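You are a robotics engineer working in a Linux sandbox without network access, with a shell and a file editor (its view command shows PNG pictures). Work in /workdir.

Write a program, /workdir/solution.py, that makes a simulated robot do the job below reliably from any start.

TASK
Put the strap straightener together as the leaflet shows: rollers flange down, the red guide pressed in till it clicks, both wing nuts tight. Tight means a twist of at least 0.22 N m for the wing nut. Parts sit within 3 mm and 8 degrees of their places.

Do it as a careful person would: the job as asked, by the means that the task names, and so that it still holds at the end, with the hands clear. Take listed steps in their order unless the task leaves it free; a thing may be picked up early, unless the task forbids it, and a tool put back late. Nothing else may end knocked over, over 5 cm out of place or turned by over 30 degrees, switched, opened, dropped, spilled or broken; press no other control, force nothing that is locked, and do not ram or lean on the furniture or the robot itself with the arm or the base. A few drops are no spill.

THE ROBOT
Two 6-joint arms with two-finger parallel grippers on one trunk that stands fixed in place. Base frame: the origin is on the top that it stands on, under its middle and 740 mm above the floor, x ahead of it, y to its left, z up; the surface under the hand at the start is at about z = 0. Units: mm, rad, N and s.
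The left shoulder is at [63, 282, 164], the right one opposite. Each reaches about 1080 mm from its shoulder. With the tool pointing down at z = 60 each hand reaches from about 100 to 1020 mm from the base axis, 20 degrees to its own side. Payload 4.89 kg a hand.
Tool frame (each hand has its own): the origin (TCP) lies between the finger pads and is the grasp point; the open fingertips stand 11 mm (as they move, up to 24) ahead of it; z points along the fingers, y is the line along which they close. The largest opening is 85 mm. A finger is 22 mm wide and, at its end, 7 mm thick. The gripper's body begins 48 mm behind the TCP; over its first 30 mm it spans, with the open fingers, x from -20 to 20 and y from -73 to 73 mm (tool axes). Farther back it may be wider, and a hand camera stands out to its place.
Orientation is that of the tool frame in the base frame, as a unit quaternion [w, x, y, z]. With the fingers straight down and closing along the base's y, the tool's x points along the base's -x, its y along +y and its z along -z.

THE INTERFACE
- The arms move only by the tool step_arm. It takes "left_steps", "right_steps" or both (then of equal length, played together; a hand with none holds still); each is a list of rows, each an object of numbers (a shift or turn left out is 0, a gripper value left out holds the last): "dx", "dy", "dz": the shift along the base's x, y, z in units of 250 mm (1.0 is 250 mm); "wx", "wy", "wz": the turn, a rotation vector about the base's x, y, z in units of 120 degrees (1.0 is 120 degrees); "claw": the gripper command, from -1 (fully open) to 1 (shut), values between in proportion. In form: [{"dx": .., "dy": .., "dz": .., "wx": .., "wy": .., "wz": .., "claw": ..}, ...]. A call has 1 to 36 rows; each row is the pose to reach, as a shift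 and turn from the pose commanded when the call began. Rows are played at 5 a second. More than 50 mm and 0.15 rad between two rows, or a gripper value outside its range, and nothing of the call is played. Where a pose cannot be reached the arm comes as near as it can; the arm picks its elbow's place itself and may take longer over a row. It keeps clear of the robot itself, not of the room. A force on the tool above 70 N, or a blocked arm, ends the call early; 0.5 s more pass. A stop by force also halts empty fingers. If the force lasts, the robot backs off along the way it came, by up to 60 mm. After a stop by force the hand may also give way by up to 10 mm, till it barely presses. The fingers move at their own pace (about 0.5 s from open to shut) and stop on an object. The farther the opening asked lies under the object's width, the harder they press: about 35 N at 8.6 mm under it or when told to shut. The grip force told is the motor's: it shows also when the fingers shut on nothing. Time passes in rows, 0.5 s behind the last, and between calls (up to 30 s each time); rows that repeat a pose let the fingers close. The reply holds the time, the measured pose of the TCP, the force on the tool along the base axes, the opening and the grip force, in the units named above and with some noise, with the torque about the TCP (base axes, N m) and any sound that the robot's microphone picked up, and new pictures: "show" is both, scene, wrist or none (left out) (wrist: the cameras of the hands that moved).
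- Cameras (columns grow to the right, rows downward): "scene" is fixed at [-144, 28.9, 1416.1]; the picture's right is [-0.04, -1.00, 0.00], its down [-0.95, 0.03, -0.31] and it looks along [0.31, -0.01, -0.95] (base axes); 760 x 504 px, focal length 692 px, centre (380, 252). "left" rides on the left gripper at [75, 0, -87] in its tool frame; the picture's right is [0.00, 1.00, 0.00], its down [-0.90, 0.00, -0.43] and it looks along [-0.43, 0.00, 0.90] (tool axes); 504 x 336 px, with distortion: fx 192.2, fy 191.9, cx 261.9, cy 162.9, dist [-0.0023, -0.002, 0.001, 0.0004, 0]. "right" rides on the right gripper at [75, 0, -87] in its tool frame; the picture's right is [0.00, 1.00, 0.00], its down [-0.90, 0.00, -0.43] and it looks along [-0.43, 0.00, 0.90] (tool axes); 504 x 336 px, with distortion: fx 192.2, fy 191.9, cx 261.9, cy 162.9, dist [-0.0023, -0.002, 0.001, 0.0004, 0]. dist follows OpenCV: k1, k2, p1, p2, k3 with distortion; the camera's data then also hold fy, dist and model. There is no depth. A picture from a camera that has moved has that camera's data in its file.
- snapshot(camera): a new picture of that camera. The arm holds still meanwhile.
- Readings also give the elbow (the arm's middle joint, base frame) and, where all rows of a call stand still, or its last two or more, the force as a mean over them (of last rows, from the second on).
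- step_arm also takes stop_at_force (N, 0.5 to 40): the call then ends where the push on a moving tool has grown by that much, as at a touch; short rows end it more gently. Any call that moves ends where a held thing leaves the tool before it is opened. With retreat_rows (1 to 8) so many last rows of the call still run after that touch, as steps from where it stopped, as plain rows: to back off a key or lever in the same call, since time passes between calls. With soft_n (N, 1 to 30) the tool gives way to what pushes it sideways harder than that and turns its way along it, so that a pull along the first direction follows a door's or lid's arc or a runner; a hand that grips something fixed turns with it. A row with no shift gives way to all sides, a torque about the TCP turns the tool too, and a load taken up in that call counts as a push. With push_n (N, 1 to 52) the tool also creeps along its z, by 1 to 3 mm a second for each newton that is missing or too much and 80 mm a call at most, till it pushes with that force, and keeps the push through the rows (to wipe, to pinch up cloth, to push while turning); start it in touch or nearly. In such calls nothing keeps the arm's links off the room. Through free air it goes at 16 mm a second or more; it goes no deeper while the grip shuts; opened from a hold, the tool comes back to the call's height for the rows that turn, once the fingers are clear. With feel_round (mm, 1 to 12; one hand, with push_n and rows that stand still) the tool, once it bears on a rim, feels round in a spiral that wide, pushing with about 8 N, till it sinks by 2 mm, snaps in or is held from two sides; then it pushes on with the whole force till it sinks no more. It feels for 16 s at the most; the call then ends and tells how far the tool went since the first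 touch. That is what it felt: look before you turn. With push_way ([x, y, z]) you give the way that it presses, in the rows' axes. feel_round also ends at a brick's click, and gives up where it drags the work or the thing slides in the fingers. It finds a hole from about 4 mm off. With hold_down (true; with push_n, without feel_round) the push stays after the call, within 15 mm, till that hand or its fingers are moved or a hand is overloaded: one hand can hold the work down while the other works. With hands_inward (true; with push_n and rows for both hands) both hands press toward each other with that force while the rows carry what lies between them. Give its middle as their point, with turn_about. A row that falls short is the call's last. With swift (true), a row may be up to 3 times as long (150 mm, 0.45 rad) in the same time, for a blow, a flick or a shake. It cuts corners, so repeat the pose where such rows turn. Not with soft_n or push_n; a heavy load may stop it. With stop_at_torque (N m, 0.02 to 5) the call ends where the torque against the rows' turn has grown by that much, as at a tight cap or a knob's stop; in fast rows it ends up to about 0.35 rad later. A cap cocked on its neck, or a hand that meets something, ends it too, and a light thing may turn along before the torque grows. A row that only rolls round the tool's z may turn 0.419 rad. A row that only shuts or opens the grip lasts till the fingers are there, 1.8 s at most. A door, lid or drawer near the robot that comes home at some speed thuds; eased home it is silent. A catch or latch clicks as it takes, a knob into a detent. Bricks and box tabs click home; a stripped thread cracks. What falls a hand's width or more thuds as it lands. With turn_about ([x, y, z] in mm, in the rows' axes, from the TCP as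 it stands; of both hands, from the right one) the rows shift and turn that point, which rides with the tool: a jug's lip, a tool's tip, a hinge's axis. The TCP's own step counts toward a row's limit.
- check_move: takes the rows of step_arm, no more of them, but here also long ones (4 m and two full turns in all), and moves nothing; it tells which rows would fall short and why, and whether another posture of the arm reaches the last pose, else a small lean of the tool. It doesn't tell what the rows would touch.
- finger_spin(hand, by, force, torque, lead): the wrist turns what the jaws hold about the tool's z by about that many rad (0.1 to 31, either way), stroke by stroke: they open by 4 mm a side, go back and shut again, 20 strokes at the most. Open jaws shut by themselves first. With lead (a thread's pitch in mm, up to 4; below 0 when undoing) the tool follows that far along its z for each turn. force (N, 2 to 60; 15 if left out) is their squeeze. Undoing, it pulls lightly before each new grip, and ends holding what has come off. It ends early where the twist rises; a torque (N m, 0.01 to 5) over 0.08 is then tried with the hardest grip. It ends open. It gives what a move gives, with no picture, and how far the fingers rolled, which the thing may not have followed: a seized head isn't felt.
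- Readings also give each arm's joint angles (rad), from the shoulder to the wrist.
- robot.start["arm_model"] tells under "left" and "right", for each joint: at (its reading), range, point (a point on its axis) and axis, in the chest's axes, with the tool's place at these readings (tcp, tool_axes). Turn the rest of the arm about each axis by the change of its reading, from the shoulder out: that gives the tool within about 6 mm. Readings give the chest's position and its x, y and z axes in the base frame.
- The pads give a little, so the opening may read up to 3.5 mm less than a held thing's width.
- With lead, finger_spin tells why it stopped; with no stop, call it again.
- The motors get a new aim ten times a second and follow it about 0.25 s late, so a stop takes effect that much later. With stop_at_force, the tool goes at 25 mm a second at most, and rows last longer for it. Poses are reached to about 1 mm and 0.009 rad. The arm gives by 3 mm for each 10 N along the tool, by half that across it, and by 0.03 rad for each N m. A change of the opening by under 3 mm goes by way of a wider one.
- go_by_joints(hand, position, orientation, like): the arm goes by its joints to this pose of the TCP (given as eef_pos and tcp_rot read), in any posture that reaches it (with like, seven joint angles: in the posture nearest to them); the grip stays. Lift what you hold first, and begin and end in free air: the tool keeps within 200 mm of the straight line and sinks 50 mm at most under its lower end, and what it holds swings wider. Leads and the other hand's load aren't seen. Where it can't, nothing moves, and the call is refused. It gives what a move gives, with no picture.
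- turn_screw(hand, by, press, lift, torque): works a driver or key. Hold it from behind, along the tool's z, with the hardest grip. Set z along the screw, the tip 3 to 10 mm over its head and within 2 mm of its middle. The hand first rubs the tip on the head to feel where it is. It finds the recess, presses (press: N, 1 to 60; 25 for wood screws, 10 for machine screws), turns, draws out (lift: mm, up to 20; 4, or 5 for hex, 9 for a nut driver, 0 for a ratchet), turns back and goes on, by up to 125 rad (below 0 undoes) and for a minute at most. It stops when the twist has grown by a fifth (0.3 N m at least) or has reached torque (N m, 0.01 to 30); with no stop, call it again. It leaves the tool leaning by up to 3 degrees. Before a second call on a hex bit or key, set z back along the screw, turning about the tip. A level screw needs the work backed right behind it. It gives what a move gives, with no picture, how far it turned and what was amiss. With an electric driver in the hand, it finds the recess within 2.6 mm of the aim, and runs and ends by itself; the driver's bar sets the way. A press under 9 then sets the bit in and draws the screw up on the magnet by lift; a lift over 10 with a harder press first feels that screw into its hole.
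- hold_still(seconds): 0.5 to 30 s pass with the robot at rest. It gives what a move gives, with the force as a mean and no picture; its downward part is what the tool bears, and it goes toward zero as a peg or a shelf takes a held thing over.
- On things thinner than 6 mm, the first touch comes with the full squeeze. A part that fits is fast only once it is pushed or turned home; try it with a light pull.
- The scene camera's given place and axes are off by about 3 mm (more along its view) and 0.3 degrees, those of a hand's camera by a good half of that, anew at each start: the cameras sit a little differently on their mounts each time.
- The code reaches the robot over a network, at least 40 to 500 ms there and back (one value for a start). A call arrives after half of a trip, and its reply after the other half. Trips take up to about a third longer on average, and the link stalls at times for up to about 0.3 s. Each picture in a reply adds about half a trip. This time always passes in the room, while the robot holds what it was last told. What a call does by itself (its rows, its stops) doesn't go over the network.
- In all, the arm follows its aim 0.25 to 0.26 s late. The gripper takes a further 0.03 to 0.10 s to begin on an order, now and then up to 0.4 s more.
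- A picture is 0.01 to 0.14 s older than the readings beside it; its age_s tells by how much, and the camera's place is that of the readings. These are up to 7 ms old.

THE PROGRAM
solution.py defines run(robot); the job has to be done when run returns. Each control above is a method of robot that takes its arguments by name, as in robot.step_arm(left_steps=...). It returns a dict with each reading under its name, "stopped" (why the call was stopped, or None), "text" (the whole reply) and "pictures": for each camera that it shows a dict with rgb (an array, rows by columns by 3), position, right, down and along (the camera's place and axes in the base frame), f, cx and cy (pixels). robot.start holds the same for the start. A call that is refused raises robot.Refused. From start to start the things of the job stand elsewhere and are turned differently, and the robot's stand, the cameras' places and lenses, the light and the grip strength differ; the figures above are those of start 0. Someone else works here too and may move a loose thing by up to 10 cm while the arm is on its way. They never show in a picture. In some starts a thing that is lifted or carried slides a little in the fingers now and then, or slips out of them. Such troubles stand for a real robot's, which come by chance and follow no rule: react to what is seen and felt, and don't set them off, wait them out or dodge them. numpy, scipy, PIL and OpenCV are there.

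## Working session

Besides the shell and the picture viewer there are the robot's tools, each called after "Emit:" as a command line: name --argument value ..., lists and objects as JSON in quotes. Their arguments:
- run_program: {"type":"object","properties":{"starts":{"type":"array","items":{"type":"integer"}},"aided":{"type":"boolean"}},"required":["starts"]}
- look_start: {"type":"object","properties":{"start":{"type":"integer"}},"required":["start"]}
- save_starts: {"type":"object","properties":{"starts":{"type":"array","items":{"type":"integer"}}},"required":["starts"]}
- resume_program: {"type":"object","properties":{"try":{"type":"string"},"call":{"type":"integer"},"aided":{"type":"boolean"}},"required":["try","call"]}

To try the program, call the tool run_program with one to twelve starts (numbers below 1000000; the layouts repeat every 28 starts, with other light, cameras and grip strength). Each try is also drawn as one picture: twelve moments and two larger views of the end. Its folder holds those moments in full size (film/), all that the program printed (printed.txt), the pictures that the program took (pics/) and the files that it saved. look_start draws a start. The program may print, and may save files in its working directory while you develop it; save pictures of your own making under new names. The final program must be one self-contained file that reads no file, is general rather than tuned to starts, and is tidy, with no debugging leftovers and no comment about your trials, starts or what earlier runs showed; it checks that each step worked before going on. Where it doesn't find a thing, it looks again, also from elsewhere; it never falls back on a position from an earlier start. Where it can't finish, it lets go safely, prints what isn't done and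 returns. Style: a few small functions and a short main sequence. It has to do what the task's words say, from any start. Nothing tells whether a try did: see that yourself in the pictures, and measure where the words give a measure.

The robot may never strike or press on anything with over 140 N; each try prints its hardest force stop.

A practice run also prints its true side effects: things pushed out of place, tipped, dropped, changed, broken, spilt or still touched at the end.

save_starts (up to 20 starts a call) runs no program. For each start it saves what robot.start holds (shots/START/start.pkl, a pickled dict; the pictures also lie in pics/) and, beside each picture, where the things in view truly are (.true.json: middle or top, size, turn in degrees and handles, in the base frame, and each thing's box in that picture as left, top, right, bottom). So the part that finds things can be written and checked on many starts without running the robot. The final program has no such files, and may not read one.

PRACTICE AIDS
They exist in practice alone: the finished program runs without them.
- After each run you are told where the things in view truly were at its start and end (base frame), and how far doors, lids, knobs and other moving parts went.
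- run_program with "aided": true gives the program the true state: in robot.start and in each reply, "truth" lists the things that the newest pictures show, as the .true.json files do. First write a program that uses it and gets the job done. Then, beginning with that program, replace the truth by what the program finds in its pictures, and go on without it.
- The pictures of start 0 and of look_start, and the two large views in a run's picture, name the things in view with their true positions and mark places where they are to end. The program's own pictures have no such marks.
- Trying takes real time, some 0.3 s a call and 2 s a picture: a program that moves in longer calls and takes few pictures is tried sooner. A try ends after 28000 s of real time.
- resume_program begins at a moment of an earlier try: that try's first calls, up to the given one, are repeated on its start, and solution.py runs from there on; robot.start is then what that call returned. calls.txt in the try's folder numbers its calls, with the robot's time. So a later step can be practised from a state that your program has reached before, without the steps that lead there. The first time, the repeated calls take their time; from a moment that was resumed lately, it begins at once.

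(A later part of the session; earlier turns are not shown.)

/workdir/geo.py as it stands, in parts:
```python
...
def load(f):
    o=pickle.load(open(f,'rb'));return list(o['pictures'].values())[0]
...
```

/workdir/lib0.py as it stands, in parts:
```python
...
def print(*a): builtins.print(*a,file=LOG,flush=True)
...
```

```bash
cd /workdir && ls -l --time-style=full-iso runs/025_*/log.txt | cut -c30-; sed -n 1,200p runs/025_start3/log.txt | grep -n "" | sed -n '/ 5[0-9][0-9]\.[0-9] /,$p' | cut -c1-260 | head -120
```

```text
2 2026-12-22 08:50:37.864834008 +0000 runs/025_start0/log.txt
3 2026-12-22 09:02:14.788863403 +0000 runs/025_start1/log.txt
4 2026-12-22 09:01:51.776559629 +0000 runs/025_start13/log.txt
3 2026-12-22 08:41:50.916811782 +0000 runs/025_start15/log.txt
2 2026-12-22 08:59:43.104857005 +0000 runs/025_start2/log.txt
0 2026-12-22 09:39:27.056957556 +0000 runs/025_start3/log.txt
5 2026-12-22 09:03:40.352867012 +0000 runs/025_start4/log.txt
5 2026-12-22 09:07:33.108876829 +0000 runs/025_start5/log.txt
8 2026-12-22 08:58:49.716854753 +0000 runs/025_start6/log.txt
7 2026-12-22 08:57:48.952852190 +0000 runs/025_start7/log.txt
3 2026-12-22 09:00:10.664858168 +0000 runs/025_start8/log.txt
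7 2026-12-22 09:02:17.328863510 +0000 runs/025_start9/log.txt
118: 500.5 l pick_up/grip/step {} [447.3, 253.6, 31.3] w 31.9 F [0.2, -0.2, 1.1]  T [0.0, 0.03, -0.02]
119: 507.0 PIC 49 insert/look [246.1, -103.4, 126.3, 53.1, -0.1] ('roller', [1.7, 0.1, -20.3], 0)
120: 507.0 TRACK True 0.81 [239.3, -48.7, 0.0, -82.0, 0.0]
121: 518.7 l insert/press/step {'push_n': 10, 'feel_round': 4} [246.2, -103.6, 49.5] w 30.5 F [0.0, -1.0, -0.6] stopped in row 4 (left hand): it sank and bears again, or is held from two sides;  the left tool went since the first touch: [0.1, 2.0, 0.4] T [-0.0
122: 522.2 PIC 50 look [246.8, -101.5, 126.2, 53.1, -0.6]
123: 522.2 TRACK True 0.83 [239.8, -49.0, 0.0, -82.1, 0.0]
124: 522.2 PLAN spa(113,-24,11 y163 t0 s0) 0.70 left seat [122.1, -26.4, 31.7, -16.9, -22.5] [268.5, 39.1, 49.7, -22.1, -22.5] w 16 crowd 4 checks 4
125: 530.5 PIC 51 pick_up/refind/look [148.1, -35.1, 96.4, -16.8, -22.5]
126: 530.5 PLAN spa(112,-24,11 y-147 t0 s0) 0.79 left seat [121.4, -25.6, 31.7, -11.8, -22.5] [268.5, 39.1, 49.7, -22.1, -22.5] w 16 crowd 5 checks 3
127: 536.0 PIC 52 pick_up/look [130.5, -28.9, 54.9, -12.1, -22.5]
128: 536.0 FINE spa(112,-24,11 y-147 t0 s0) 0.79 [0.16 0.12 0.  ]
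129: 543.7 l pick_up/grip/step {} [122.8, -26.0, 31.6] w 16.7 F [0.2, -0.1, 1.1]  T [0.03, -0.04, -0.02]
130: 549.0 PIC 53 insert/look [267.8, 41.6, 125.6, -21.7, -22.9] ('brass spacer', [1.3, -0.1, -27.3], 1)
131: 549.0 TRACK True 0.86 [238.2, -48.1, 0.0, -82.1, 0.0]
132: 575.5 l insert/press/step {'push_n': 10, 'feel_round': 4} [265.7, 40.8, 54.6] w 16.7 F [5.7, -9.3, 6.7]  the left tool went since the first touch: [-1.8, 0.9, -0.4] T [-0.02, -0.04, 0.07]
133: 579.3 PIC 54 look [262.3, 43.2, 123.4, -23.7, -22.8]
134: 579.3 TRACK True 0.86 [236.9, -48.0, 0.0, -81.7, 0.0]
135: 579.3 PLAN spa(404,-321,11 y141 t0 s0) 0.67 left seat [404.3, -320.9, 32.3, -24.2, 0.0] [281.8, -130.4, 50.3, -21.7, 0.0] w 16 crowd 0 checks 4
136: 587.3 PIC 55 pick_up/refind/look [404.9, -319.6, 100.0, -24.1, -0.1]
137: 587.3 PLAN spa(404,-320,11 y-24 t0 s0) 0.74 left seat [403.7, -320.3, 32.3, -8.7, 0.0] [281.8, -130.4, 50.3, -6.7, 0.0] w 16 crowd 0 checks 3
138: 593.3 PIC 56 pick_up/look [404.4, -320.1, 58.5, -8.8, -0.1]
139: 593.3 FINE spa(403,-320,11 y-24 t0 s0) 0.77 [-0.18 -0.12  0.  ]
140: 601.1 l pick_up/grip/step {} [402.4, -321.2, 31.8] w 16.3 F [-0.4, -0.4, 0.5]  T [0.01, 0.01, 0.02]
141: 604.9 l insert/travel/go/step {} [403.2, -319.9, 125.3] w 0.0 F [-0.3, 0.3, -0.1] stopped in row 1 (left hand): the held thing left the tool;  T [0.02, 0.01, 0.0]
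142: 604.9 TROUBLE insert/travel/go stopped in row 1 (left hand): the held thing left the tool; the commanded pose is now the measured one
143: 608.4 PIC 57 look_round/scan/looks/look [404.5, -319.6, 200.4, -8.5, 0.2]
144: 613.6 PIC 58 look_round/scan/looks/look [245.3, 67.6, 202.0, -90.2, -0.0]
145: 617.3 PIC 59 look_round/scan/looks/look [321.9, -36.9, 198.7, -90.2, -0.2]
146: 621.0 PIC 60 look_round/scan/looks/look [246.6, -131.4, 199.6, -89.6, -0.1]
147: 621.0 THINGS cov(371,-29,17 y-98 t0 s0) 0.77 spa(400,-322,11 y-8 t0 s0) 0.71 win(114,-164,10 y249 t0 s0) 0.62 whi(-61,-41,28 y-118 t0 s0) 0.48 spa(227,-416,26 y-23 t90 s0) 0.49 axl(492,447,22 y-87 t90 s0) 0.47 axl(498,379,22 y-81 t90 s0) 0.48 axl(518,383,
148: 621.0 TRACK True 0.82 [238.1, -48.4, 0.0, -81.4, 0.0]
149: 621.0 PLAN spa(400,-322,11 y-8 t0 s0) 0.71 left seat [400.3, -322.4, 32.3, -53.4, 0.0] [283.4, -130.5, 50.3, -51.4, 0.0] w 16 crowd 0 checks 8
150: 633.6 PIC 61 pick_up/refind/look [399.2, -322.6, 103.1, -53.2, 0.1]
151: 633.6 PLAN spa(400,-322,11 y-50 t0 s0) 0.75 left seat [399.6, -322.2, 32.3, -50.3, 0.0] [283.4, -130.5, 50.3, -51.4, 0.0] w 16 crowd 0 checks 3
152: 639.4 PIC 62 pick_up/look [399.5, -321.9, 59.1, -50.3, 0.0]
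153: 639.4 FINE spa(400,-322,11 y-50 t0 s0) 0.77 [0.14 0.02 0.  ]
154: 647.1 l pick_up/grip/step {} [399.8, -322.2, 32.5] w 16.4 F [0.9, 0.1, -0.1]  T [0.01, 0.0, -0.02]
155: 652.6 PIC 63 insert/look [283.4, -133.1, 124.2, -51.3, 0.1] ('brass spacer', [0.3, 0.5, -21.2], 0)
156: 652.6 TRACK True 0.9 [238.0, -48.3, 0.0, -81.4, 0.0]
157: 668.7 l insert/press/step {'push_n': 10, 'feel_round': 4} [282.0, -129.9, 50.5] w 16.4 F [0.0, -0.9, 0.7] stopped in row 4 (left hand): it sank and bears again, or is held from two sides;  the left tool went since the first touch: [-1.7, 1.0, 0.0] T [0.01
158: 672.1 PIC 64 look [281.5, -129.5, 126.0, -51.1, 0.8]
159: 672.1 TRACK True 0.86 [237.2, -48.5, 0.0, -81.7, 0.0]
160: 672.1 PLAN gui(185,-317,16 y-34 t0 s0) 0.70 left seat [187.7, -313.4, 38.8, -124.1, 11.2] [228.0, 75.5, 47.3, 8.3, 11.2] w 14 crowd 22 checks 4
161: 680.2 PIC 65 pick_up/refind/look [195.4, -301.0, 107.5, -124.1, 11.2]
162: 680.2 PLAN gui(185,-317,16 y-34 t0 s0) 0.80 left seat [188.0, -313.3, 38.8, -124.0, 11.2] [228.0, 75.5, 47.3, 8.3, 11.2] w 14 crowd 22 checks 3
163: 685.7 PIC 66 pick_up/look [191.5, -311.3, 65.9, -124.1, 11.2]
164: 685.7 FINE gui(185,-317,16 y-34 t0 s0) 0.79 [-0.17 -0.11  0.01]
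165: 693.4 l pick_up/grip/step {} [188.0, -314.3, 38.8] w 14.1 F [-0.2, -1.1, 0.3]  T [-0.02, -0.01, 0.0]
166: 701.5 PIC 67 insert/look [226.6, 75.4, 125.6, 8.3, 11.3]
167: 701.5 TRACK True 0.73 [237.9, -48.1, 0.0, -81.7, 0.0]
168: 711.1 l insert/press/step {'push_n': 10, 'feel_round': 4} [228.4, 76.1, 47.1] w 14.1 F [0.2, -0.2, 2.0] stopped in row 4 (left hand): it sank and bears again, or is held from two sides;  the left tool went since the first touch: [-0.5, 0.2, -0.7] heard: s
169: 728.6 l insert/press/step {'push_n': 25, 'feel_round': 1} [228.4, 76.1, 47.0] w 14.1 F [1.0, -1.2, 10.5]  the left tool went since the first touch: [0.0, 0.0, -0.1] T [0.01, -0.13, -0.14]
170: 732.6 PIC 68 look [226.2, 76.8, 121.4, 8.4, 11.2]
171: 732.6 TRACK True 0.72 [236.8, -48.0, 0.0, -81.6, 0.0]
172: 732.6 PLAN cov(371,-29,17 y-98 t0 s0) 0.77 left seat [373.2, -15.0, 26.9, 81.9, -45.0] [250.6, -31.6, 52.9, -261.6, -45.0] w 55 crowd 41 checks 4
173: 741.5 PIC 69 pick_up/refind/look [379.5, 36.0, 77.6, 81.9, -44.6]
174: 741.5 PLAN cov(371,-30,17 y-98 t0 s0) 0.84 left seat [373.1, -16.1, 26.9, 81.8, -45.0] [250.6, -31.6, 52.9, -261.6, -45.0] w 55 crowd 39 checks 3
175: 747.3 PIC 70 pick_up/look [376.3, 1.1, 45.0, 81.9, -45.1] ('cover plate', [-1.6, 0.0, -41.3], 0)
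176: 747.3 FINE cov(371,-30,17 y-98 t0 s0) 0.82 [-0.04  0.26  0.  ]
177: 755.6 l pick_up/grip/step {} [373.2, -13.9, 27.6] w 55.0 F [0.1, -0.2, -0.6]  T [0.0, -0.03, -0.01]
178: 760.7 PIC 71 insert/look [252.2, -30.6, 124.4, 98.3, -45.3] ('cover plate', [-3.6, -0.5, -18.4], 0)
179: 760.7 TRACK True 0.72 [236.8, -48.0, 0.0, -81.6, 0.0]
180: 786.3 l insert/press/step {'push_n': 10, 'feel_round': 4} [250.2, -29.2, 54.5] w 55.3 F [-1.2, -2.1, -1.2] stopped in row 4 (left hand): it sank and bears again, or is held from two sides;  the left tool went since the first touch: [-0.5, 0.7, -3.8] T [0.
181: 789.6 PIC 72 look [250.5, -27.9, 125.8, 98.5, -46.0]
182: 789.6 TRACK True 0.89 [236.2, -47.9, 0.0, -81.5, 0.0]
183: 789.6 PLAN win(114,-164,10 y249 t0 s0) 0.62 left seat [114.3, -164.0, 26.7, -110.7, 0.0] [255.3, 43.9, 80.7, -81.5, 0.0] w 38 crowd 0 checks 4
184: 801.5 PIC 73 pick_up/refind/look [115.1, -164.5, 95.9, -110.8, 0.3]
185: 801.5 PLAN win(114,-164,10 y250 t0 s0) 0.69 left seat [113.6, -164.1, 26.7, -110.3, 0.0] [255.3, 43.9, 80.7, -81.5, 0.0] w 38 crowd 0 checks 3
186: 806.8 PIC 74 pick_up/look [113.9, -165.1, 53.6, -110.3, -0.1] ('wing nut', [-1.0, -0.3, -43.6], 0)
187: 806.8 FINE win(114,-164,10 y249 t0 s0) 0.63 [ 0.22  0.3  -0.02]
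188: 815.0 l pick_up/grip/step {} [114.1, -165.0, 28.2] w 38.0 F [-0.2, 0.7, 1.9]  T [0.03, 0.04, -0.01]
189: 824.9 PIC 75 insert/look [256.0, 45.4, 125.5, 87.6, 0.1] ('wing nut', [-0.4, -0.0, -17.5], 2)
190: 824.9 TRACK True 0.86 [236.0, -48.0, 0.0, -81.4, 0.0]
191: 835.2 l insert/press/step {'push_n': 10, 'feel_round': 4} [255.5, 44.3, 81.6] w 38.0 F [0.2, -1.0, 0.1] stopped in row 4 (left hand): it sank and bears again, or is held from two sides;  the left tool went since the first touch: [0.0, -0.2, 0.0] T [0.02, 
192: 838.4 l tighten/roll/step {'stop_at_torque': 0.25} [255.6, 43.2, 81.0] w 38.0 F [0.4, -3.7, -0.9]  T [-0.17, 0.0, 0.04]
193: 844.2 l tighten/roll/step {'stop_at_torque': 0.25} [255.0, 43.8, 81.9] w 15.1 F [-2.9, -0.8, -0.7]  T [-0.05, -0.04, 0.04]
194: 851.3 l tighten/roll/step {'stop_at_torque': 0.25} [255.9, 43.8, 82.0] w 14.9 F [0.2, 0.1, -0.2]  T [-0.01, -0.06, 0.0]
195: 858.1 l tighten/roll/step {'stop_at_torque': 0.25} [255.7, 43.9, 80.2] w 15.2 F [3.1, -4.4, -2.2]  T [-0.01, -0.04, 0.05]
196: 865.5 l tighten/roll/step {'stop_at_torque': 0.25} [255.2, 43.8, 81.6] w 15.0 F [-3.6, -0.3, 0.6]  T [-0.13, 0.03, 0.01]
197: 872.3 l tighten/roll/step {'stop_at_torque': 0.25} [255.2, 43.8, 79.8] w 14.9 F [0.3, -0.1, 1.2]  T [0.03, 0.04, -0.01]
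198: 879.2 l tighten/roll/step {'stop_at_torque': 0.25} [256.1, 43.7, 79.1] w 15.2 F [0.6, -4.8, -0.1]  T [-0.03, -0.03, 0.06]
199: 886.4 l tighten/roll/step {'stop_at_torque': 0.25} [254.7, 43.8, 78.1] w 15.2 F [-2.8, -3.1, 0.5]  T [-0.05, 0.09, 0.02]
200: 894.2 l tighten/roll/step {'stop_at_torque': 0.25} [254.8, 44.0, 78.9] w 15.3 F [-2.4, -3.1, 3.1]  T [-0.01, 0.03, 0.01]
```

View /workdir/runs/025_start3/film.png

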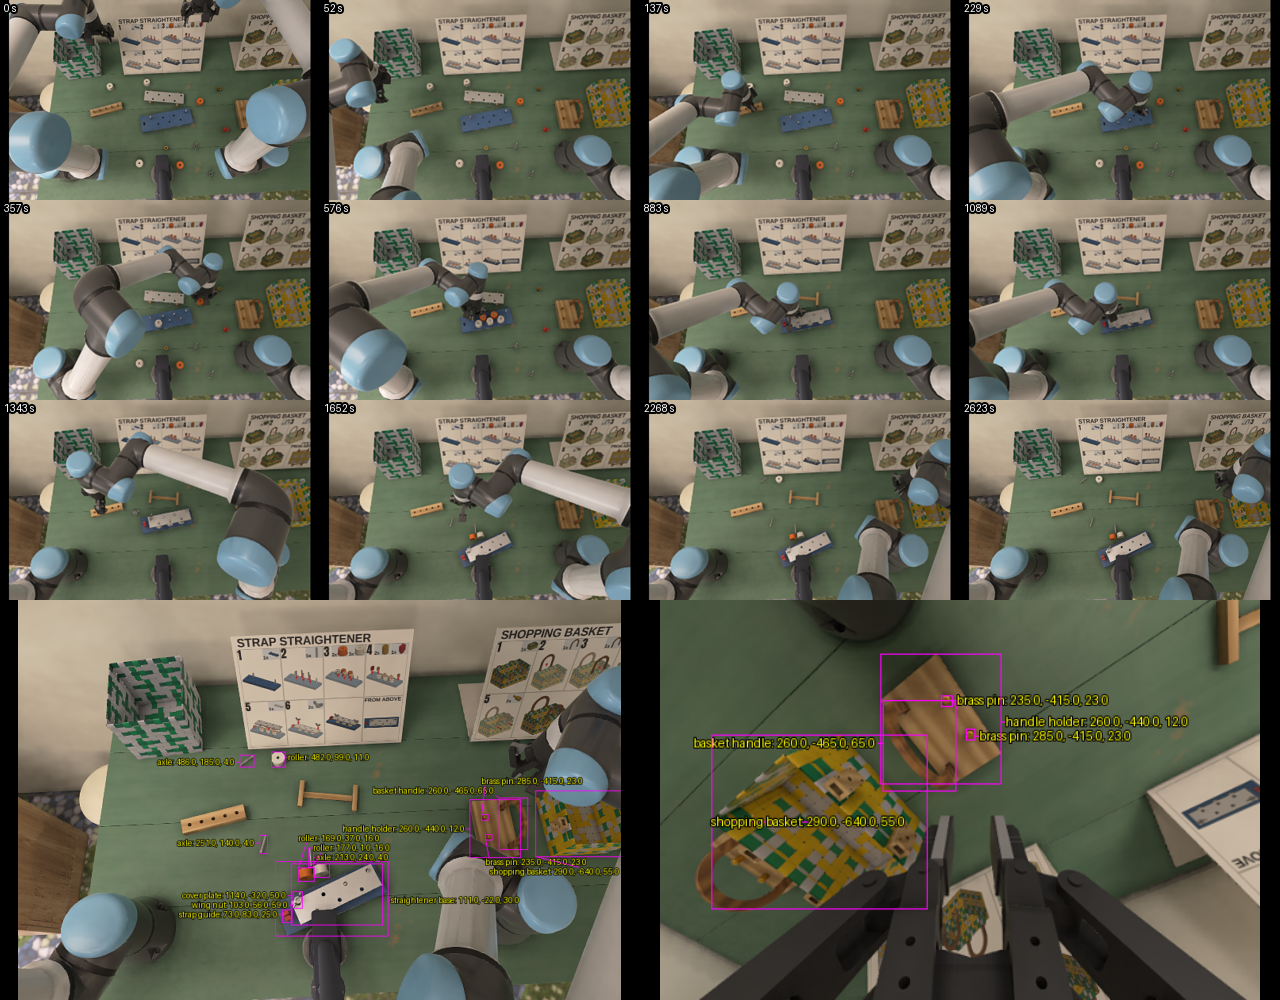

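```bash
cd /workdir && awk '$1>894 && $1<1760' runs/025_start3/log.txt | sed 's/stopped in row/row/; s/the commanded pose.*T \[/T [/' | cut -c1-210 | head -130
```

```text
 894.2 l tighten/roll/step {'stop_at_torque': 0.25} [254.8, 44.0, 78.9] w 15.3 F [-2.4, -3.1, 3.1]  T [-0.01, 0.03, 0.01]
 900.8 l tighten/roll/step {'stop_at_torque': 0.25} [255.8, 44.3, 76.4] w 15.3 F [0.3, -4.4, -0.8]  T [0.04, -0.03, 0.02]
 910.2 l tighten/roll/step {'stop_at_torque': 0.25} [254.9, 44.1, 76.4] w 15.0 F [-3.5, -0.1, 0.3]  T [-0.03, -0.03, 0.02]
 915.4 l tighten/roll/step {'stop_at_torque': 0.25} [255.7, 44.2, 80.5] w 7.3 F [-3.6, 1.2, 1.7] row 2 (left hand): the force on the tool passed its limit at 70 N (the readings are from after the stop);  T [-0.
 919.1 r tighten/twist {'seconds': 0.5} [-156.2, -314.4, 714.9] w 85.2 F [-1.0, -0.1, -0.6]  T [0.0, -0.01, -0.03]
 920.5 r tighten/twist {'seconds': 0.5} [-156.2, -314.4, 714.9] w 85.2 F [0.0, -1.1, -0.6]  T [0.02, -0.01, -0.01]
 922.0 r tighten/twist {'seconds': 0.5} [-156.2, -314.4, 714.9] w 85.2 F [-0.4, -0.1, 0.1]  T [0.02, -0.02, -0.01]
 925.6 r tighten/twist {'seconds': 0.5} [-156.2, -314.4, 714.9] w 85.2 F [-0.3, 0.1, -0.6]  T [0.01, -0.08, 0.02]
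 927.1 r tighten/twist {'seconds': 0.5} [-156.2, -314.4, 714.9] w 85.2 F [-0.3, -0.1, 0.5]  T [0.01, -0.04, 0.03]
 928.6 r tighten/twist {'seconds': 0.5} [-156.2, -314.4, 714.9] w 85.2 F [0.4, -0.8, 0.1]  T [0.01, 0.0, 0.01]
 932.0 r tighten/twist {'seconds': 0.5} [-156.2, -314.4, 714.9] w 85.2 F [-0.5, 0.1, -0.2]  T [-0.02, 0.02, 0.01]
 933.5 r tighten/twist {'seconds': 0.5} [-156.2, -314.4, 714.9] w 85.2 F [0.6, -0.5, -0.7]  T [0.03, -0.01, 0.01]
 935.0 r tighten/twist {'seconds': 0.5} [-156.2, -314.4, 714.9] w 85.2 F [-0.9, -0.4, -0.4]  T [0.02, 0.0, 0.02]
 938.7 r tighten/twist {'seconds': 0.5} [-156.2, -314.4, 714.9] w 85.2 F [0.2, -1.0, 0.6]  T [0.0, 0.0, 0.0]
 940.2 r tighten/twist {'seconds': 0.5} [-156.2, -314.4, 714.9] w 85.2 F [-0.8, -0.9, 0.3]  T [0.03, -0.01, 0.02]
 941.7 r tighten/twist {'seconds': 0.5} [-156.2, -314.4, 714.9] w 85.2 F [-0.4, 0.1, -0.7]  T [-0.04, -0.04, 0.01]
 945.1 r tighten/twist {'seconds': 0.5} [-156.2, -314.4, 714.9] w 85.2 F [-0.3, 0.6, 0.0]  T [-0.02, 0.02, 0.01]
 946.6 r tighten/twist {'seconds': 0.5} [-156.2, -314.4, 714.9] w 85.2 F [0.2, -0.7, 0.0]  T [0.01, -0.02, -0.03]
 948.0 r tighten/twist {'seconds': 0.5} [-156.2, -314.4, 714.9] w 85.2 F [0.0, -0.7, 0.3]  T [0.02, -0.01, -0.01]
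 951.5 r tighten/twist {'seconds': 0.5} [-156.2, -314.4, 714.9] w 85.2 F [1.1, 0.9, 0.5]  T [-0.01, -0.01, -0.04]
 953.0 r tighten/twist {'seconds': 0.5} [-156.2, -314.4, 714.9] w 85.2 F [0.9, 0.6, -0.3]  T [-0.01, 0.02, 0.01]
 954.4 r tighten/twist {'seconds': 0.5} [-156.2, -314.4, 714.9] w 85.2 F [-0.5, -0.6, 0.4]  T [-0.01, -0.01, 0.0]
 958.1 r tighten/twist {'seconds': 0.5} [-156.2, -314.4, 714.9] w 85.2 F [-0.4, -0.9, -0.2]  T [-0.05, 0.0, 0.04]
 959.6 r tighten/twist {'seconds': 0.5} [-156.2, -314.4, 714.9] w 85.2 F [-0.5, -1.0, -0.4]  T [-0.01, -0.05, -0.02]
 961.1 r tighten/twist {'seconds': 0.5} [-156.2, -314.4, 714.9] w 85.2 F [-0.3, -0.2, 0.2]  T [0.01, 0.02, -0.01]
 964.7 r tighten/twist {'seconds': 0.5} [-156.2, -314.4, 714.9] w 85.2 F [-0.2, -0.6, -0.2]  T [0.01, 0.01, 0.0]
 966.2 r tighten/twist {'seconds': 0.5} [-156.2, -314.4, 714.9] w 85.2 F [0.1, 0.0, 1.1]  T [0.02, -0.03, -0.03]
 967.6 r tighten/twist {'seconds': 0.5} [-156.2, -314.4, 714.9] w 85.2 F [0.1, -0.5, -1.1]  T [-0.03, -0.01, 0.04]
 971.0 r tighten/twist {'seconds': 0.5} [-156.2, -314.4, 714.9] w 85.2 F [-0.7, 0.7, 0.0]  T [0.01, 0.0, 0.01]
 972.5 r tighten/twist {'seconds': 0.5} [-156.2, -314.4, 714.9] w 85.2 F [-0.2, -0.3, -0.7]  T [0.02, -0.05, -0.01]
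 974.0 r tighten/twist {'seconds': 0.5} [-156.2, -314.4, 714.9] w 85.2 F [0.8, 0.4, -0.1]  T [-0.02, 0.01, -0.01]
 977.7 r tighten/twist {'seconds': 0.5} [-156.2, -314.4, 714.9] w 85.2 F [0.3, -0.2, 0.3]  T [0.01, 0.02, -0.03]
 979.2 r tighten/twist {'seconds': 0.5} [-156.2, -314.4, 714.9] w 85.2 F [0.0, 0.0, 1.0]  T [0.01, 0.03, 0.0]
 980.7 r tighten/twist {'seconds': 0.5} [-156.2, -314.4, 714.9] w 85.2 F [0.7, 0.2, -0.2]  T [0.0, -0.01, -0.01]
 984.2 r tighten/twist {'seconds': 0.5} [-156.2, -314.4, 714.9] w 85.2 F [-0.6, 0.0, -0.1]  T [0.0, -0.01, 0.04]
 985.7 r tighten/twist {'seconds': 0.5} [-156.2, -314.4, 714.9] w 85.2 F [-0.6, 0.5, 0.4]  T [-0.01, 0.03, 0.0]
 987.2 r tighten/twist {'seconds': 0.5} [-156.2, -314.4, 714.9] w 85.2 F [-0.7, -0.5, 0.2]  T [0.02, 0.0, 0.0]
 990.8 r tighten/twist {'seconds': 0.5} [-156.2, -314.4, 714.9] w 85.2 F [0.1, -1.0, -0.3]  T [0.0, -0.01, -0.01]
 992.3 r tighten/twist {'seconds': 0.5} [-156.2, -314.4, 714.9] w 85.2 F [0.7, 0.2, -0.6]  T [0.0, 0.0, 0.01]
 993.8 r tighten/twist {'seconds': 0.5} [-156.2, -314.4, 714.9] w 85.2 F [0.0, -0.2, 0.0]  T [-0.02, 0.0, -0.02]
 997.5 r tighten/twist {'seconds': 0.5} [-156.2, -314.4, 714.9] w 85.2 F [0.2, 0.4, 0.1]  T [0.02, -0.03, 0.02]
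 998.9 r tighten/twist {'seconds': 0.5} [-156.2, -314.4, 714.9] w 85.2 F [0.3, -0.4, -0.1]  T [-0.04, 0.0, 0.0]
1000.4 r tighten/twist {'seconds': 0.5} [-156.2, -314.4, 714.9] w 85.2 F [0.2, 0.6, 0.2]  T [-0.01, -0.01, 0.0]
1003.9 r tighten/twist {'seconds': 0.5} [-156.2, -314.4, 714.9] w 85.2 F [0.4, 0.9, -0.2]  T [0.01, -0.04, 0.0]
1005.4 r tighten/twist {'seconds': 0.5} [-156.2, -314.4, 714.9] w 85.2 F [0.1, 0.9, -0.2]  T [0.04, 0.01, 0.0]
1006.8 r tighten/twist {'seconds': 0.5} [-156.2, -314.4, 714.9] w 85.2 F [0.9, 0.0, -0.2]  T [-0.01, 0.01, -0.02]
1010.3 r tighten/twist {'seconds': 0.5} [-156.2, -314.4, 714.9] w 85.2 F [0.3, -0.2, 0.6]  T [0.01, -0.02, -0.01]
1011.8 r tighten/twist {'seconds': 0.5} [-156.2, -314.4, 714.9] w 85.2 F [-0.3, 0.2, -0.5]  T [0.01, 0.0, 0.0]
1013.2 r tighten/twist {'seconds': 0.5} [-156.2, -314.4, 714.9] w 85.2 F [0.2, 0.1, -0.4]  T [0.01, 0.0, -0.01]
1016.7 r tighten/twist {'seconds': 0.5} [-156.2, -314.4, 714.9] w 85.2 F [0.7, 0.0, -0.3]  T [0.0, 0.02, 0.0]
1018.2 r tighten/twist {'seconds': 0.5} [-156.2, -314.4, 714.9] w 85.2 F [-0.5, -1.0, 0.1]  T [0.02, 0.0, 0.01]
1019.6 r tighten/twist {'seconds': 0.5} [-156.2, -314.4, 714.9] w 85.2 F [-0.7, -0.7, 0.7]  T [0.01, -0.03, -0.02]
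1023.4 r tighten/twist {'seconds': 0.5} [-156.2, -314.4, 714.9] w 85.2 F [-0.3, 0.1, -0.5]  T [0.0, -0.02, 0.02]
1024.9 r tighten/twist {'seconds': 0.5} [-156.2, -314.4, 714.9] w 85.2 F [-0.6, -0.8, -0.7]  T [-0.03, -0.03, -0.02]
1026.4 r tighten/twist {'seconds': 0.5} [-156.2, -314.4, 714.9] w 85.2 F [0.7, -0.3, -0.7]  T [-0.02, 0.0, -0.04]
1030.0 r tighten/twist {'seconds': 0.5} [-156.2, -314.4, 714.9] w 85.2 F [0.2, 0.4, 0.4]  T [0.02, -0.02, -0.02]
1031.5 r tighten/twist {'seconds': 0.5} [-156.2, -314.4, 714.9] w 85.2 F [0.2, -0.6, -0.3]  T [0.0, 0.01, -0.01]
1033.0 r tighten/twist {'seconds': 0.5} [-156.2, -314.4, 714.9] w 85.2 F [0.3, 0.0, 0.0]  T [0.02, 0.0, 0.02]
1036.5 r tighten/twist {'seconds': 0.5} [-156.2, -314.4, 714.9] w 85.2 F [-0.2, -0.3, -0.1]  T [-0.01, -0.02, 0.01]
1038.0 r tighten/twist {'seconds': 0.5} [-156.2, -314.4, 714.9] w 85.2 F [0.0, -0.4, 0.6]  T [0.0, 0.03, -0.01]
1039.5 r tighten/twist {'seconds': 0.5} [-156.2, -314.4, 714.9] w 85.2 F [-0.3, 0.3, -0.1]  T [0.01, 0.03, 0.01]
1043.2 r tighten/twist {'seconds': 0.5} [-156.3, -314.4, 714.9] w 85.2 F [-1.1, 0.3, -0.2]  T [-0.02, 0.02, 0.0]
1044.7 r tighten/twist {'seconds': 0.5} [-156.3, -314.4, 714.9] w 85.2 F [0.8, 0.2, 0.6]  T [-0.02, 0.0, 0.03]
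1046.2 r tighten/twist {'seconds': 0.5} [-156.3, -314.4, 714.9] w 85.2 F [-0.5, 0.0, -0.7]  T [-0.03, 0.01, -0.02]
1049.8 r tighten/twist {'seconds': 0.5} [-156.2, -314.4, 714.9] w 85.2 F [0.7, -0.5, 0.0]  T [-0.01, 0.0, -0.02]
1051.3 r tighten/twist {'seconds': 0.5} [-156.3, -314.4, 714.9] w 85.2 F [-1.3, 0.3, -0.3]  T [0.0, 0.0, 0.0]
1052.8 r tighten/twist {'seconds': 0.5} [-156.2, -314.4, 714.9] w 85.2 F [0.5, -0.5, -0.1]  T [-0.01, 0.01, -0.02]
1056.5 r tighten/twist {'seconds': 0.5} [-156.2, -314.4, 714.9] w 85.2 F [-0.2, -0.3, 0.1]  T [-0.01, 0.01, 0.02]
1057.9 r tighten/twist {'seconds': 0.5} [-156.2, -314.4, 714.9] w 85.2 F [-0.3, 0.8, 1.7]  T [0.03, -0.01, 0.0]
1059.4 r tighten/twist {'seconds': 0.5} [-156.2, -314.4, 714.9] w 85.2 F [-0.5, -0.1, 0.2]  T [0.04, 0.0, 0.0]
1062.8 r tighten/twist {'seconds': 0.5} [-156.2, -314.4, 714.9] w 85.2 F [-0.1, 0.4, 1.0]  T [-0.03, 0.0, 0.01]
1064.3 r tighten/twist {'seconds': 0.5} [-156.3, -314.4, 714.9] w 85.2 F [0.1, 0.1, -0.4]  T [-0.01, 0.01, 0.0]
1065.8 r tighten/twist {'seconds': 0.5} [-156.2, -314.4, 714.9] w 85.2 F [0.2, 0.0, -1.1]  T [0.02, 0.03, 0.03]
1069.5 r tighten/twist {'seconds': 0.5} [-156.2, -314.4, 714.9] w 85.2 F [0.3, -0.8, 0.4]  T [-0.01, -0.01, 0.03]
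1070.9 r tighten/twist {'seconds': 0.5} [-156.2, -314.4, 714.9] w 85.2 F [0.0, -0.4, 0.0]  T [0.0, 0.0, 0.02]
1072.4 r tighten/twist {'seconds': 0.5} [-156.2, -314.4, 714.9] w 85.2 F [0.5, 0.1, -0.2]  T [0.0, 0.0, 0.0]
1076.0 r tighten/twist {'seconds': 0.5} [-156.2, -314.4, 714.9] w 85.2 F [0.0, 0.3, 0.0]  T [-0.01, 0.04, 0.02]
1077.5 r tighten/twist {'seconds': 0.5} [-156.2, -314.4, 714.9] w 85.2 F [-0.3, -0.5, 0.1]  T [0.02, -0.04, -0.03]
1079.0 r tighten/twist {'seconds': 0.5} [-156.2, -314.4, 714.9] w 85.2 F [-0.3, -0.4, 0.9]  T [0.0, 0.02, 0.01]
1082.5 r tighten/twist {'seconds': 0.5} [-156.2, -314.4, 714.9] w 85.2 F [0.4, -0.1, -0.2]  T [0.0, 0.0, 0.03]
1083.9 r tighten/twist {'seconds': 0.5} [-156.2, -314.4, 714.9] w 85.2 F [0.8, -0.5, 0.0]  T [0.01, 0.0, 0.01]
1085.4 r tighten/twist {'seconds': 0.5} [-156.2, -314.4, 714.9] w 85.2 F [-0.3, -0.2, 0.3]  T [-0.01, 0.0, 0.0]
1088.8 r tighten/twist {'seconds': 0.5} [-156.3, -314.4, 714.9] w 85.2 F [-0.3, -1.1, 0.1]  T [-0.02, 0.03, 0.01]
1090.3 r tighten/twist {'seconds': 0.5} [-156.3, -314.4, 714.9] w 85.2 F [-0.1, -0.4, 0.7]  T [0.01, 0.0, 0.04]
1091.8 r tighten/twist {'seconds': 0.5} [-156.3, -314.4, 714.9] w 85.2 F [0.3, 0.1, 0.2]  T [0.01, -0.02, 0.01]
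1095.4 r tighten/twist {'seconds': 0.5} [-156.2, -314.4, 714.9] w 85.2 F [0.4, -0.9, -0.6]  T [0.01, 0.01, 0.04]
1096.9 r tighten/twist {'seconds': 0.5} [-156.2, -314.4, 714.9] w 85.2 F [-0.3, -0.2, -0.3]  T [0.0, -0.03, 0.01]
1098.4 r tighten/twist {'seconds': 0.5} [-156.2, -314.4, 714.9] w 85.2 F [-0.6, 0.7, -0.7]  T [0.02, 0.0, 0.01]
1102.1 r tighten/twist {'seconds': 0.5} [-156.2, -314.4, 714.9] w 85.2 F [0.5, -0.3, 0.1]  T [0.0, -0.02, 0.01]
1103.5 r tighten/twist {'seconds': 0.5} [-156.2, -314.4, 714.9] w 85.2 F [0.3, -0.6, -0.1]  T [-0.01, 0.04, 0.0]
1105.0 r tighten/twist {'seconds': 0.5} [-156.2, -314.4, 714.9] w 85.2 F [0.9, 0.6, 0.3]  T [0.01, -0.01, 0.01]
1108.4 r tighten/twist {'seconds': 0.5} [-156.2, -314.4, 714.9] w 85.2 F [-0.2, -0.6, -0.8]  T [-0.02, -0.02, 0.0]
1109.9 r tighten/twist {'seconds': 0.5} [-156.2, -314.4, 714.9] w 85.2 F [0.3, 0.5, 0.4]  T [0.04, -0.02, 0.02]
1111.4 r tighten/twist {'seconds': 0.5} [-156.2, -314.4, 714.9] w 85.2 F [0.1, 0.5, 0.2]  T [0.0, -0.03, -0.01]
1115.1 r tighten/twist {'seconds': 0.5} [-156.2, -314.4, 714.9] w 85.2 F [0.7, -0.6, -0.5]  T [0.01, 0.05, -0.03]
1116.5 r tighten/twist {'seconds': 0.5} [-156.2, -314.4, 714.9] w 85.2 F [-0.8, 0.0, 0.0]  T [0.02, 0.01, -0.03]
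1118.1 r tighten/twist {'seconds': 0.5} [-156.2, -314.4, 714.9] w 85.2 F [0.1, 0.4, 0.7]  T [0.02, 0.0, -0.04]
1121.5 r tighten/twist {'seconds': 0.5} [-156.2, -314.4, 714.9] w 85.2 F [-0.5, 0.4, 0.0]  T [-0.01, 0.01, -0.01]
1123.0 r tighten/twist {'seconds': 0.5} [-156.2, -314.4, 714.9] w 85.2 F [0.0, 0.3, 0.1]  T [-0.02, 0.01, -0.01]
1124.5 r tighten/twist {'seconds': 0.5} [-156.2, -314.4, 714.9] w 85.2 F [0.3, -0.1, 0.3]  T [0.01, 0.0, -0.02]
1128.1 r tighten/twist {'seconds': 0.5} [-156.2, -314.4, 714.9] w 85.2 F [-0.1, -0.1, 0.4]  T [-0.01, -0.01, 0.01]
1129.6 r tighten/twist {'seconds': 0.5} [-156.2, -314.4, 714.9] w 85.2 F [0.1, 0.4, 0.1]  T [0.0, -0.01, 0.0]
1131.1 r tighten/twist {'seconds': 0.5} [-156.2, -314.4, 714.9] w 85.2 F [0.3, -0.4, -0.2]  T [0.02, 0.0, 0.01]
1134.5 r tighten/twist {'seconds': 0.5} [-156.2, -314.4, 714.9] w 85.2 F [0.4, -0.3, -0.4]  T [0.05, -0.02, 0.02]
1136.1 r tighten/twist {'seconds': 0.5} [-156.2, -314.4, 714.9] w 85.2 F [-0.1, -0.1, -0.2]  T [-0.04, 0.0, -0.03]
1137.5 r tighten/twist {'seconds': 0.5} [-156.2, -314.4, 714.9] w 85.2 F [0.3, 0.0, -0.8]  T [0.01, -0.01, -0.03]
1137.5 TROUBLE tighten the nut has come off the stud
1143.0 PIC 76 look_round/scan/looks/look [256.2, 42.0, 201.8, -197.5, -0.2]
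1149.0 PIC 77 look_round/scan/looks/look [247.8, 67.4, 199.2, -90.2, -0.2]
1152.8 PIC 78 look_round/scan/looks/look [318.0, -32.1, 199.9, -90.0, 0.1]
1156.5 PIC 79 look_round/scan/looks/look [246.1, -135.2, 198.9, -89.8, -0.0]
1156.5 THINGS whi(-59,-43,28 y-118 t0 s0) 0.42 win(-11,-218,10 y231 t0 s0) 0.57 axl(492,447,22 y-87 t90 s0) 0.47 axl(498,379,22 y-81 t90 s0) 0.48 axl(518,383,4 y-74 t90 s0) 0.60 axl(511,365,28 y-167 t0 s0) 0.52
1156.5 TRACK True 0.83 [235.6, -47.9, 0.0, -81.3, 0.0]
1156.5 PLAN win(-11,-218,10 y231 t0 s0) 0.57 left seat [-10.6, -217.8, 28.3, -218.7, 0.0] [254.4, 44.0, 82.3, -171.3, 0.0] w 15 crowd 87 checks 8
1167.5 PIC 80 pick_up/refind/look [-9.4, -217.2, 97.5, -218.5, -0.1]
1167.5 PLAN win(-12,-220,10 y232 t0 s0) 0.73 left seat [-12.3, -219.9, 28.3, -218.2, 0.0] [254.4, 44.0, 82.3, -171.3, 0.0] w 15 crowd 90 checks 3
1172.7 PIC 81 pick_up/look [-13.0, -219.9, 55.5, -218.5, -0.1]
1172.7 FINE win(-12,-220,10 y232 t0 s0) 0.68 [ 0.33 -0.    0.01]
1180.5 l pick_up/grip/step {} [-12.2, -220.0, 29.8] w 15.3 F [-0.8, 1.0, -0.6]  T [0.01, -0.01, 0.02]
1194.3 PIC 82 insert/look [254.2, 43.1, 124.9, 87.7, 0.3] ('wing nut', [0.8, 0.2, -19.9], 0)
1194.3 TRACK True 0.83 [235.9, -47.9, 0.0, -81.2, 0.0]
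1203.8 l insert/press/step {'push_n': 10, 'feel_round': 4} [255.6, 43.6, 90.1] w 15.3 F [-0.5, 0.3, 0.1] row 4 (left hand): it sank and bears again, or is held from two sides;  the left tool went since the firs
1207.4 l tighten/roll/step {'stop_at_torque': 0.25} [257.8, 46.9, 90.8] w 15.7 F [5.2, 9.4, 1.7]  T [0.31, -0.12, 0.12]
1214.2 l tighten/roll/step {'stop_at_torque': 0.25} [257.1, 44.5, 88.5] w 0.0 F [-0.6, 0.2, 0.2]  T [0.0, 0.0, 0.03]
1214.2 TROUBLE tighten the nut has come off the stud
1219.4 PIC 83 look_round/scan/looks/look [255.9, 46.5, 199.7, -91.6, -1.5]
1222.1 PIC 84 look_round/scan/looks/look [247.3, 65.4, 200.9, -90.3, 0.1]
1225.7 PIC 85 look_round/scan/looks/look [317.6, -36.4, 200.0, -89.8, 0.0]
1229.1 PIC 86 look_round/scan/looks/look [243.0, -131.7, 201.5, -89.8, -0.1]
1229.1 THINGS whi(-58,-41,28 y-118 t0 s0) 0.46 win(305,122,8 y187 t90 s0) 0.36 axl(492,447,22 y-87 t90 s0) 0.47 axl(498,379,22 y-81 t90 s0) 0.48 axl(518,383,4 y-74 t90 s0) 0.60 axl(511,365,28 y-167 t0 s0) 0.52
```

```bash
cd /workdir && grep -E "^ ?(915\.4|910\.2)" runs/025_start3/log.txt | cut -c1-500; cat > tr.py <<'E'
import pickle,sys
D=pickle.load(open(f'runs/{sys.argv[1]}/data.pkl','rb'))
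names=sys.argv[4:] 
for i in range(int(sys.argv[2]),int(sys.argv[3])+1):
    d=D[i]; print(i,round(d['clock']),d['tag'],'; '.join('%s %s t%s y%s'%(t['name'][:8],t['centre'],t.get('tilt'),t.get('turn')) for t in d['truth'] or [] if any(n in t['name'] for n in names)))
E
python3 tr.py 025_start3 53 57 spacer; python3 tr.py 025_start3 71 80 spacer cover nut | cut -c1-330; awk '$1>1560 && $1<1760' runs/025_start3/log.txt | grep -v twist| sed 's/stopped in row/row/; s/the commanded pose.*T \[/T [/' | cut -c1-210 | head -40
```

```text
 910.2 l tighten/roll/step {'stop_at_torque': 0.25} [254.9, 44.1, 76.4] w 15.0 F [-3.5, -0.1, 0.3]  T [-0.03, -0.03, 0.02]
 915.4 l tighten/roll/step {'stop_at_torque': 0.25} [255.7, 44.2, 80.5] w 7.3 F [-3.6, 1.2, 1.7] stopped in row 2 (left hand): the force on the tool passed its limit at 70 N (the readings are from after the stop);  T [-0.11, 0.04, -0.04]
1641.5 r tighten/roll/step {} [267.2, 51.7, 102.1] w 0.0 F [0.4, 0.0, -0.3] row 6 (right hand): the force on the tool passed its limit at 114 N (the readings are from after the stop);  heard: thud, thud T [0.0,
1645.9 TROUBLE tighten the nut has come off the stud
1651.2 PIC 131 look_round/scan/looks/look [266.7, 50.9, 201.0, -9.2, 1.9]
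1656.8 PIC 132 look_round/scan/looks/look [245.3, -136.3, 199.7, 90.2, -0.2]
1660.4 PIC 133 look_round/scan/looks/look [315.2, -37.1, 201.6, 90.2, 0.1]
1664.0 PIC 134 look_round/scan/looks/look [245.9, 63.6, 194.5, 90.0, 0.1]
1664.0 THINGS whi(177,0,17 y190 t96 s0) 0.71 axl(252,141,4 y-19 t90 s0) 0.52 cov(627,-218,3 y178 t0 s0) 0.36 axl(598,-88,22 y241 t90 s0) 0.61 axl(497,442,22 y-90 t90 s0) 0.67 whi(152,687,35 y397 t96 s0) 0.67 wi
1664.0 TRACK False 0.77 [233.5, -51.5, 0.0, -81.1, 0.0]
1671.1 PIC 135 look_round/find_base/looks/look [328.4, -103.2, 403.1, 90.0, -0.0]
1675.9 PIC 136 look_round/find_base/looks/look [328.9, -498.1, 399.9, 90.0, -0.0]
1679.7 PIC 137 look_round/find_base/looks/look [330.7, -298.8, 400.5, 90.0, -0.0]
1684.5 PIC 138 look_round/find_base/looks/look [328.8, 98.5, 398.8, 90.0, -0.0]
1691.3 PIC 139 look_round/find_base/looks/look [331.7, -697.6, 398.6, 90.0, 0.1]
1717.7 PIC 140 look_round/find_base/looks/look [332.8, 100.4, 400.0, -90.2, 0.3]
1722.6 PIC 141 look_round/find_base/looks/look [330.5, 500.5, 398.8, -90.2, -0.2]
1726.6 PIC 142 look_round/find_base/looks/look [330.2, 301.0, 400.8, -90.1, -0.0]
1731.7 PIC 143 look_round/find_base/looks/look [327.7, -98.9, 398.8, -89.5, -0.0]
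1737.0 PIC 144 look_round/find_base/calibrate/looks/look [81.3, -33.4, 131.6, -160.5, 0.2]
1742.5 PIC 145 look_round/find_base/calibrate/looks/look [120.8, -52.6, 168.9, -70.3, -0.2]
1748.1 PIC 146 look_round/find_base/calibrate/looks/look [137.6, -13.9, 129.7, 19.3, 0.0]
1753.8 PIC 147 look_round/find_base/calibrate/looks/look [98.3, 7.2, 170.2, 109.4, -0.3]
1753.8 CALIB left 0.64 [-2.2 -0.7  3.7] [118.7, -5.7, 0.0, 109.8, 0.0]Traceback (most recent call last):
  File "/workdir/tr.py", line 2, in <module>
    D=pickle.load(open(f'runs/{sys.argv[1]}/data.pkl','rb'))
                  ~~~~^^^^^^^^^^^^^^^^^^^^^^^^^^^^^^^^^^^^^
FileNotFoundError: [Errno 2] No such file or directory: 'runs/025_start3/data.pkl'
Traceback (most recent call last):
  File "/workdir/tr.py", line 2, in <module>
    D=pickle.load(open(f'runs/{sys.argv[1]}/data.pkl','rb'))
                  ~~~~^^^^^^^^^^^^^^^^^^^^^^^^^^^^^^^^^^^^^
FileNotFoundError: [Errno 2] No such file or directory: 'runs/025_start3/data.pkl'
```

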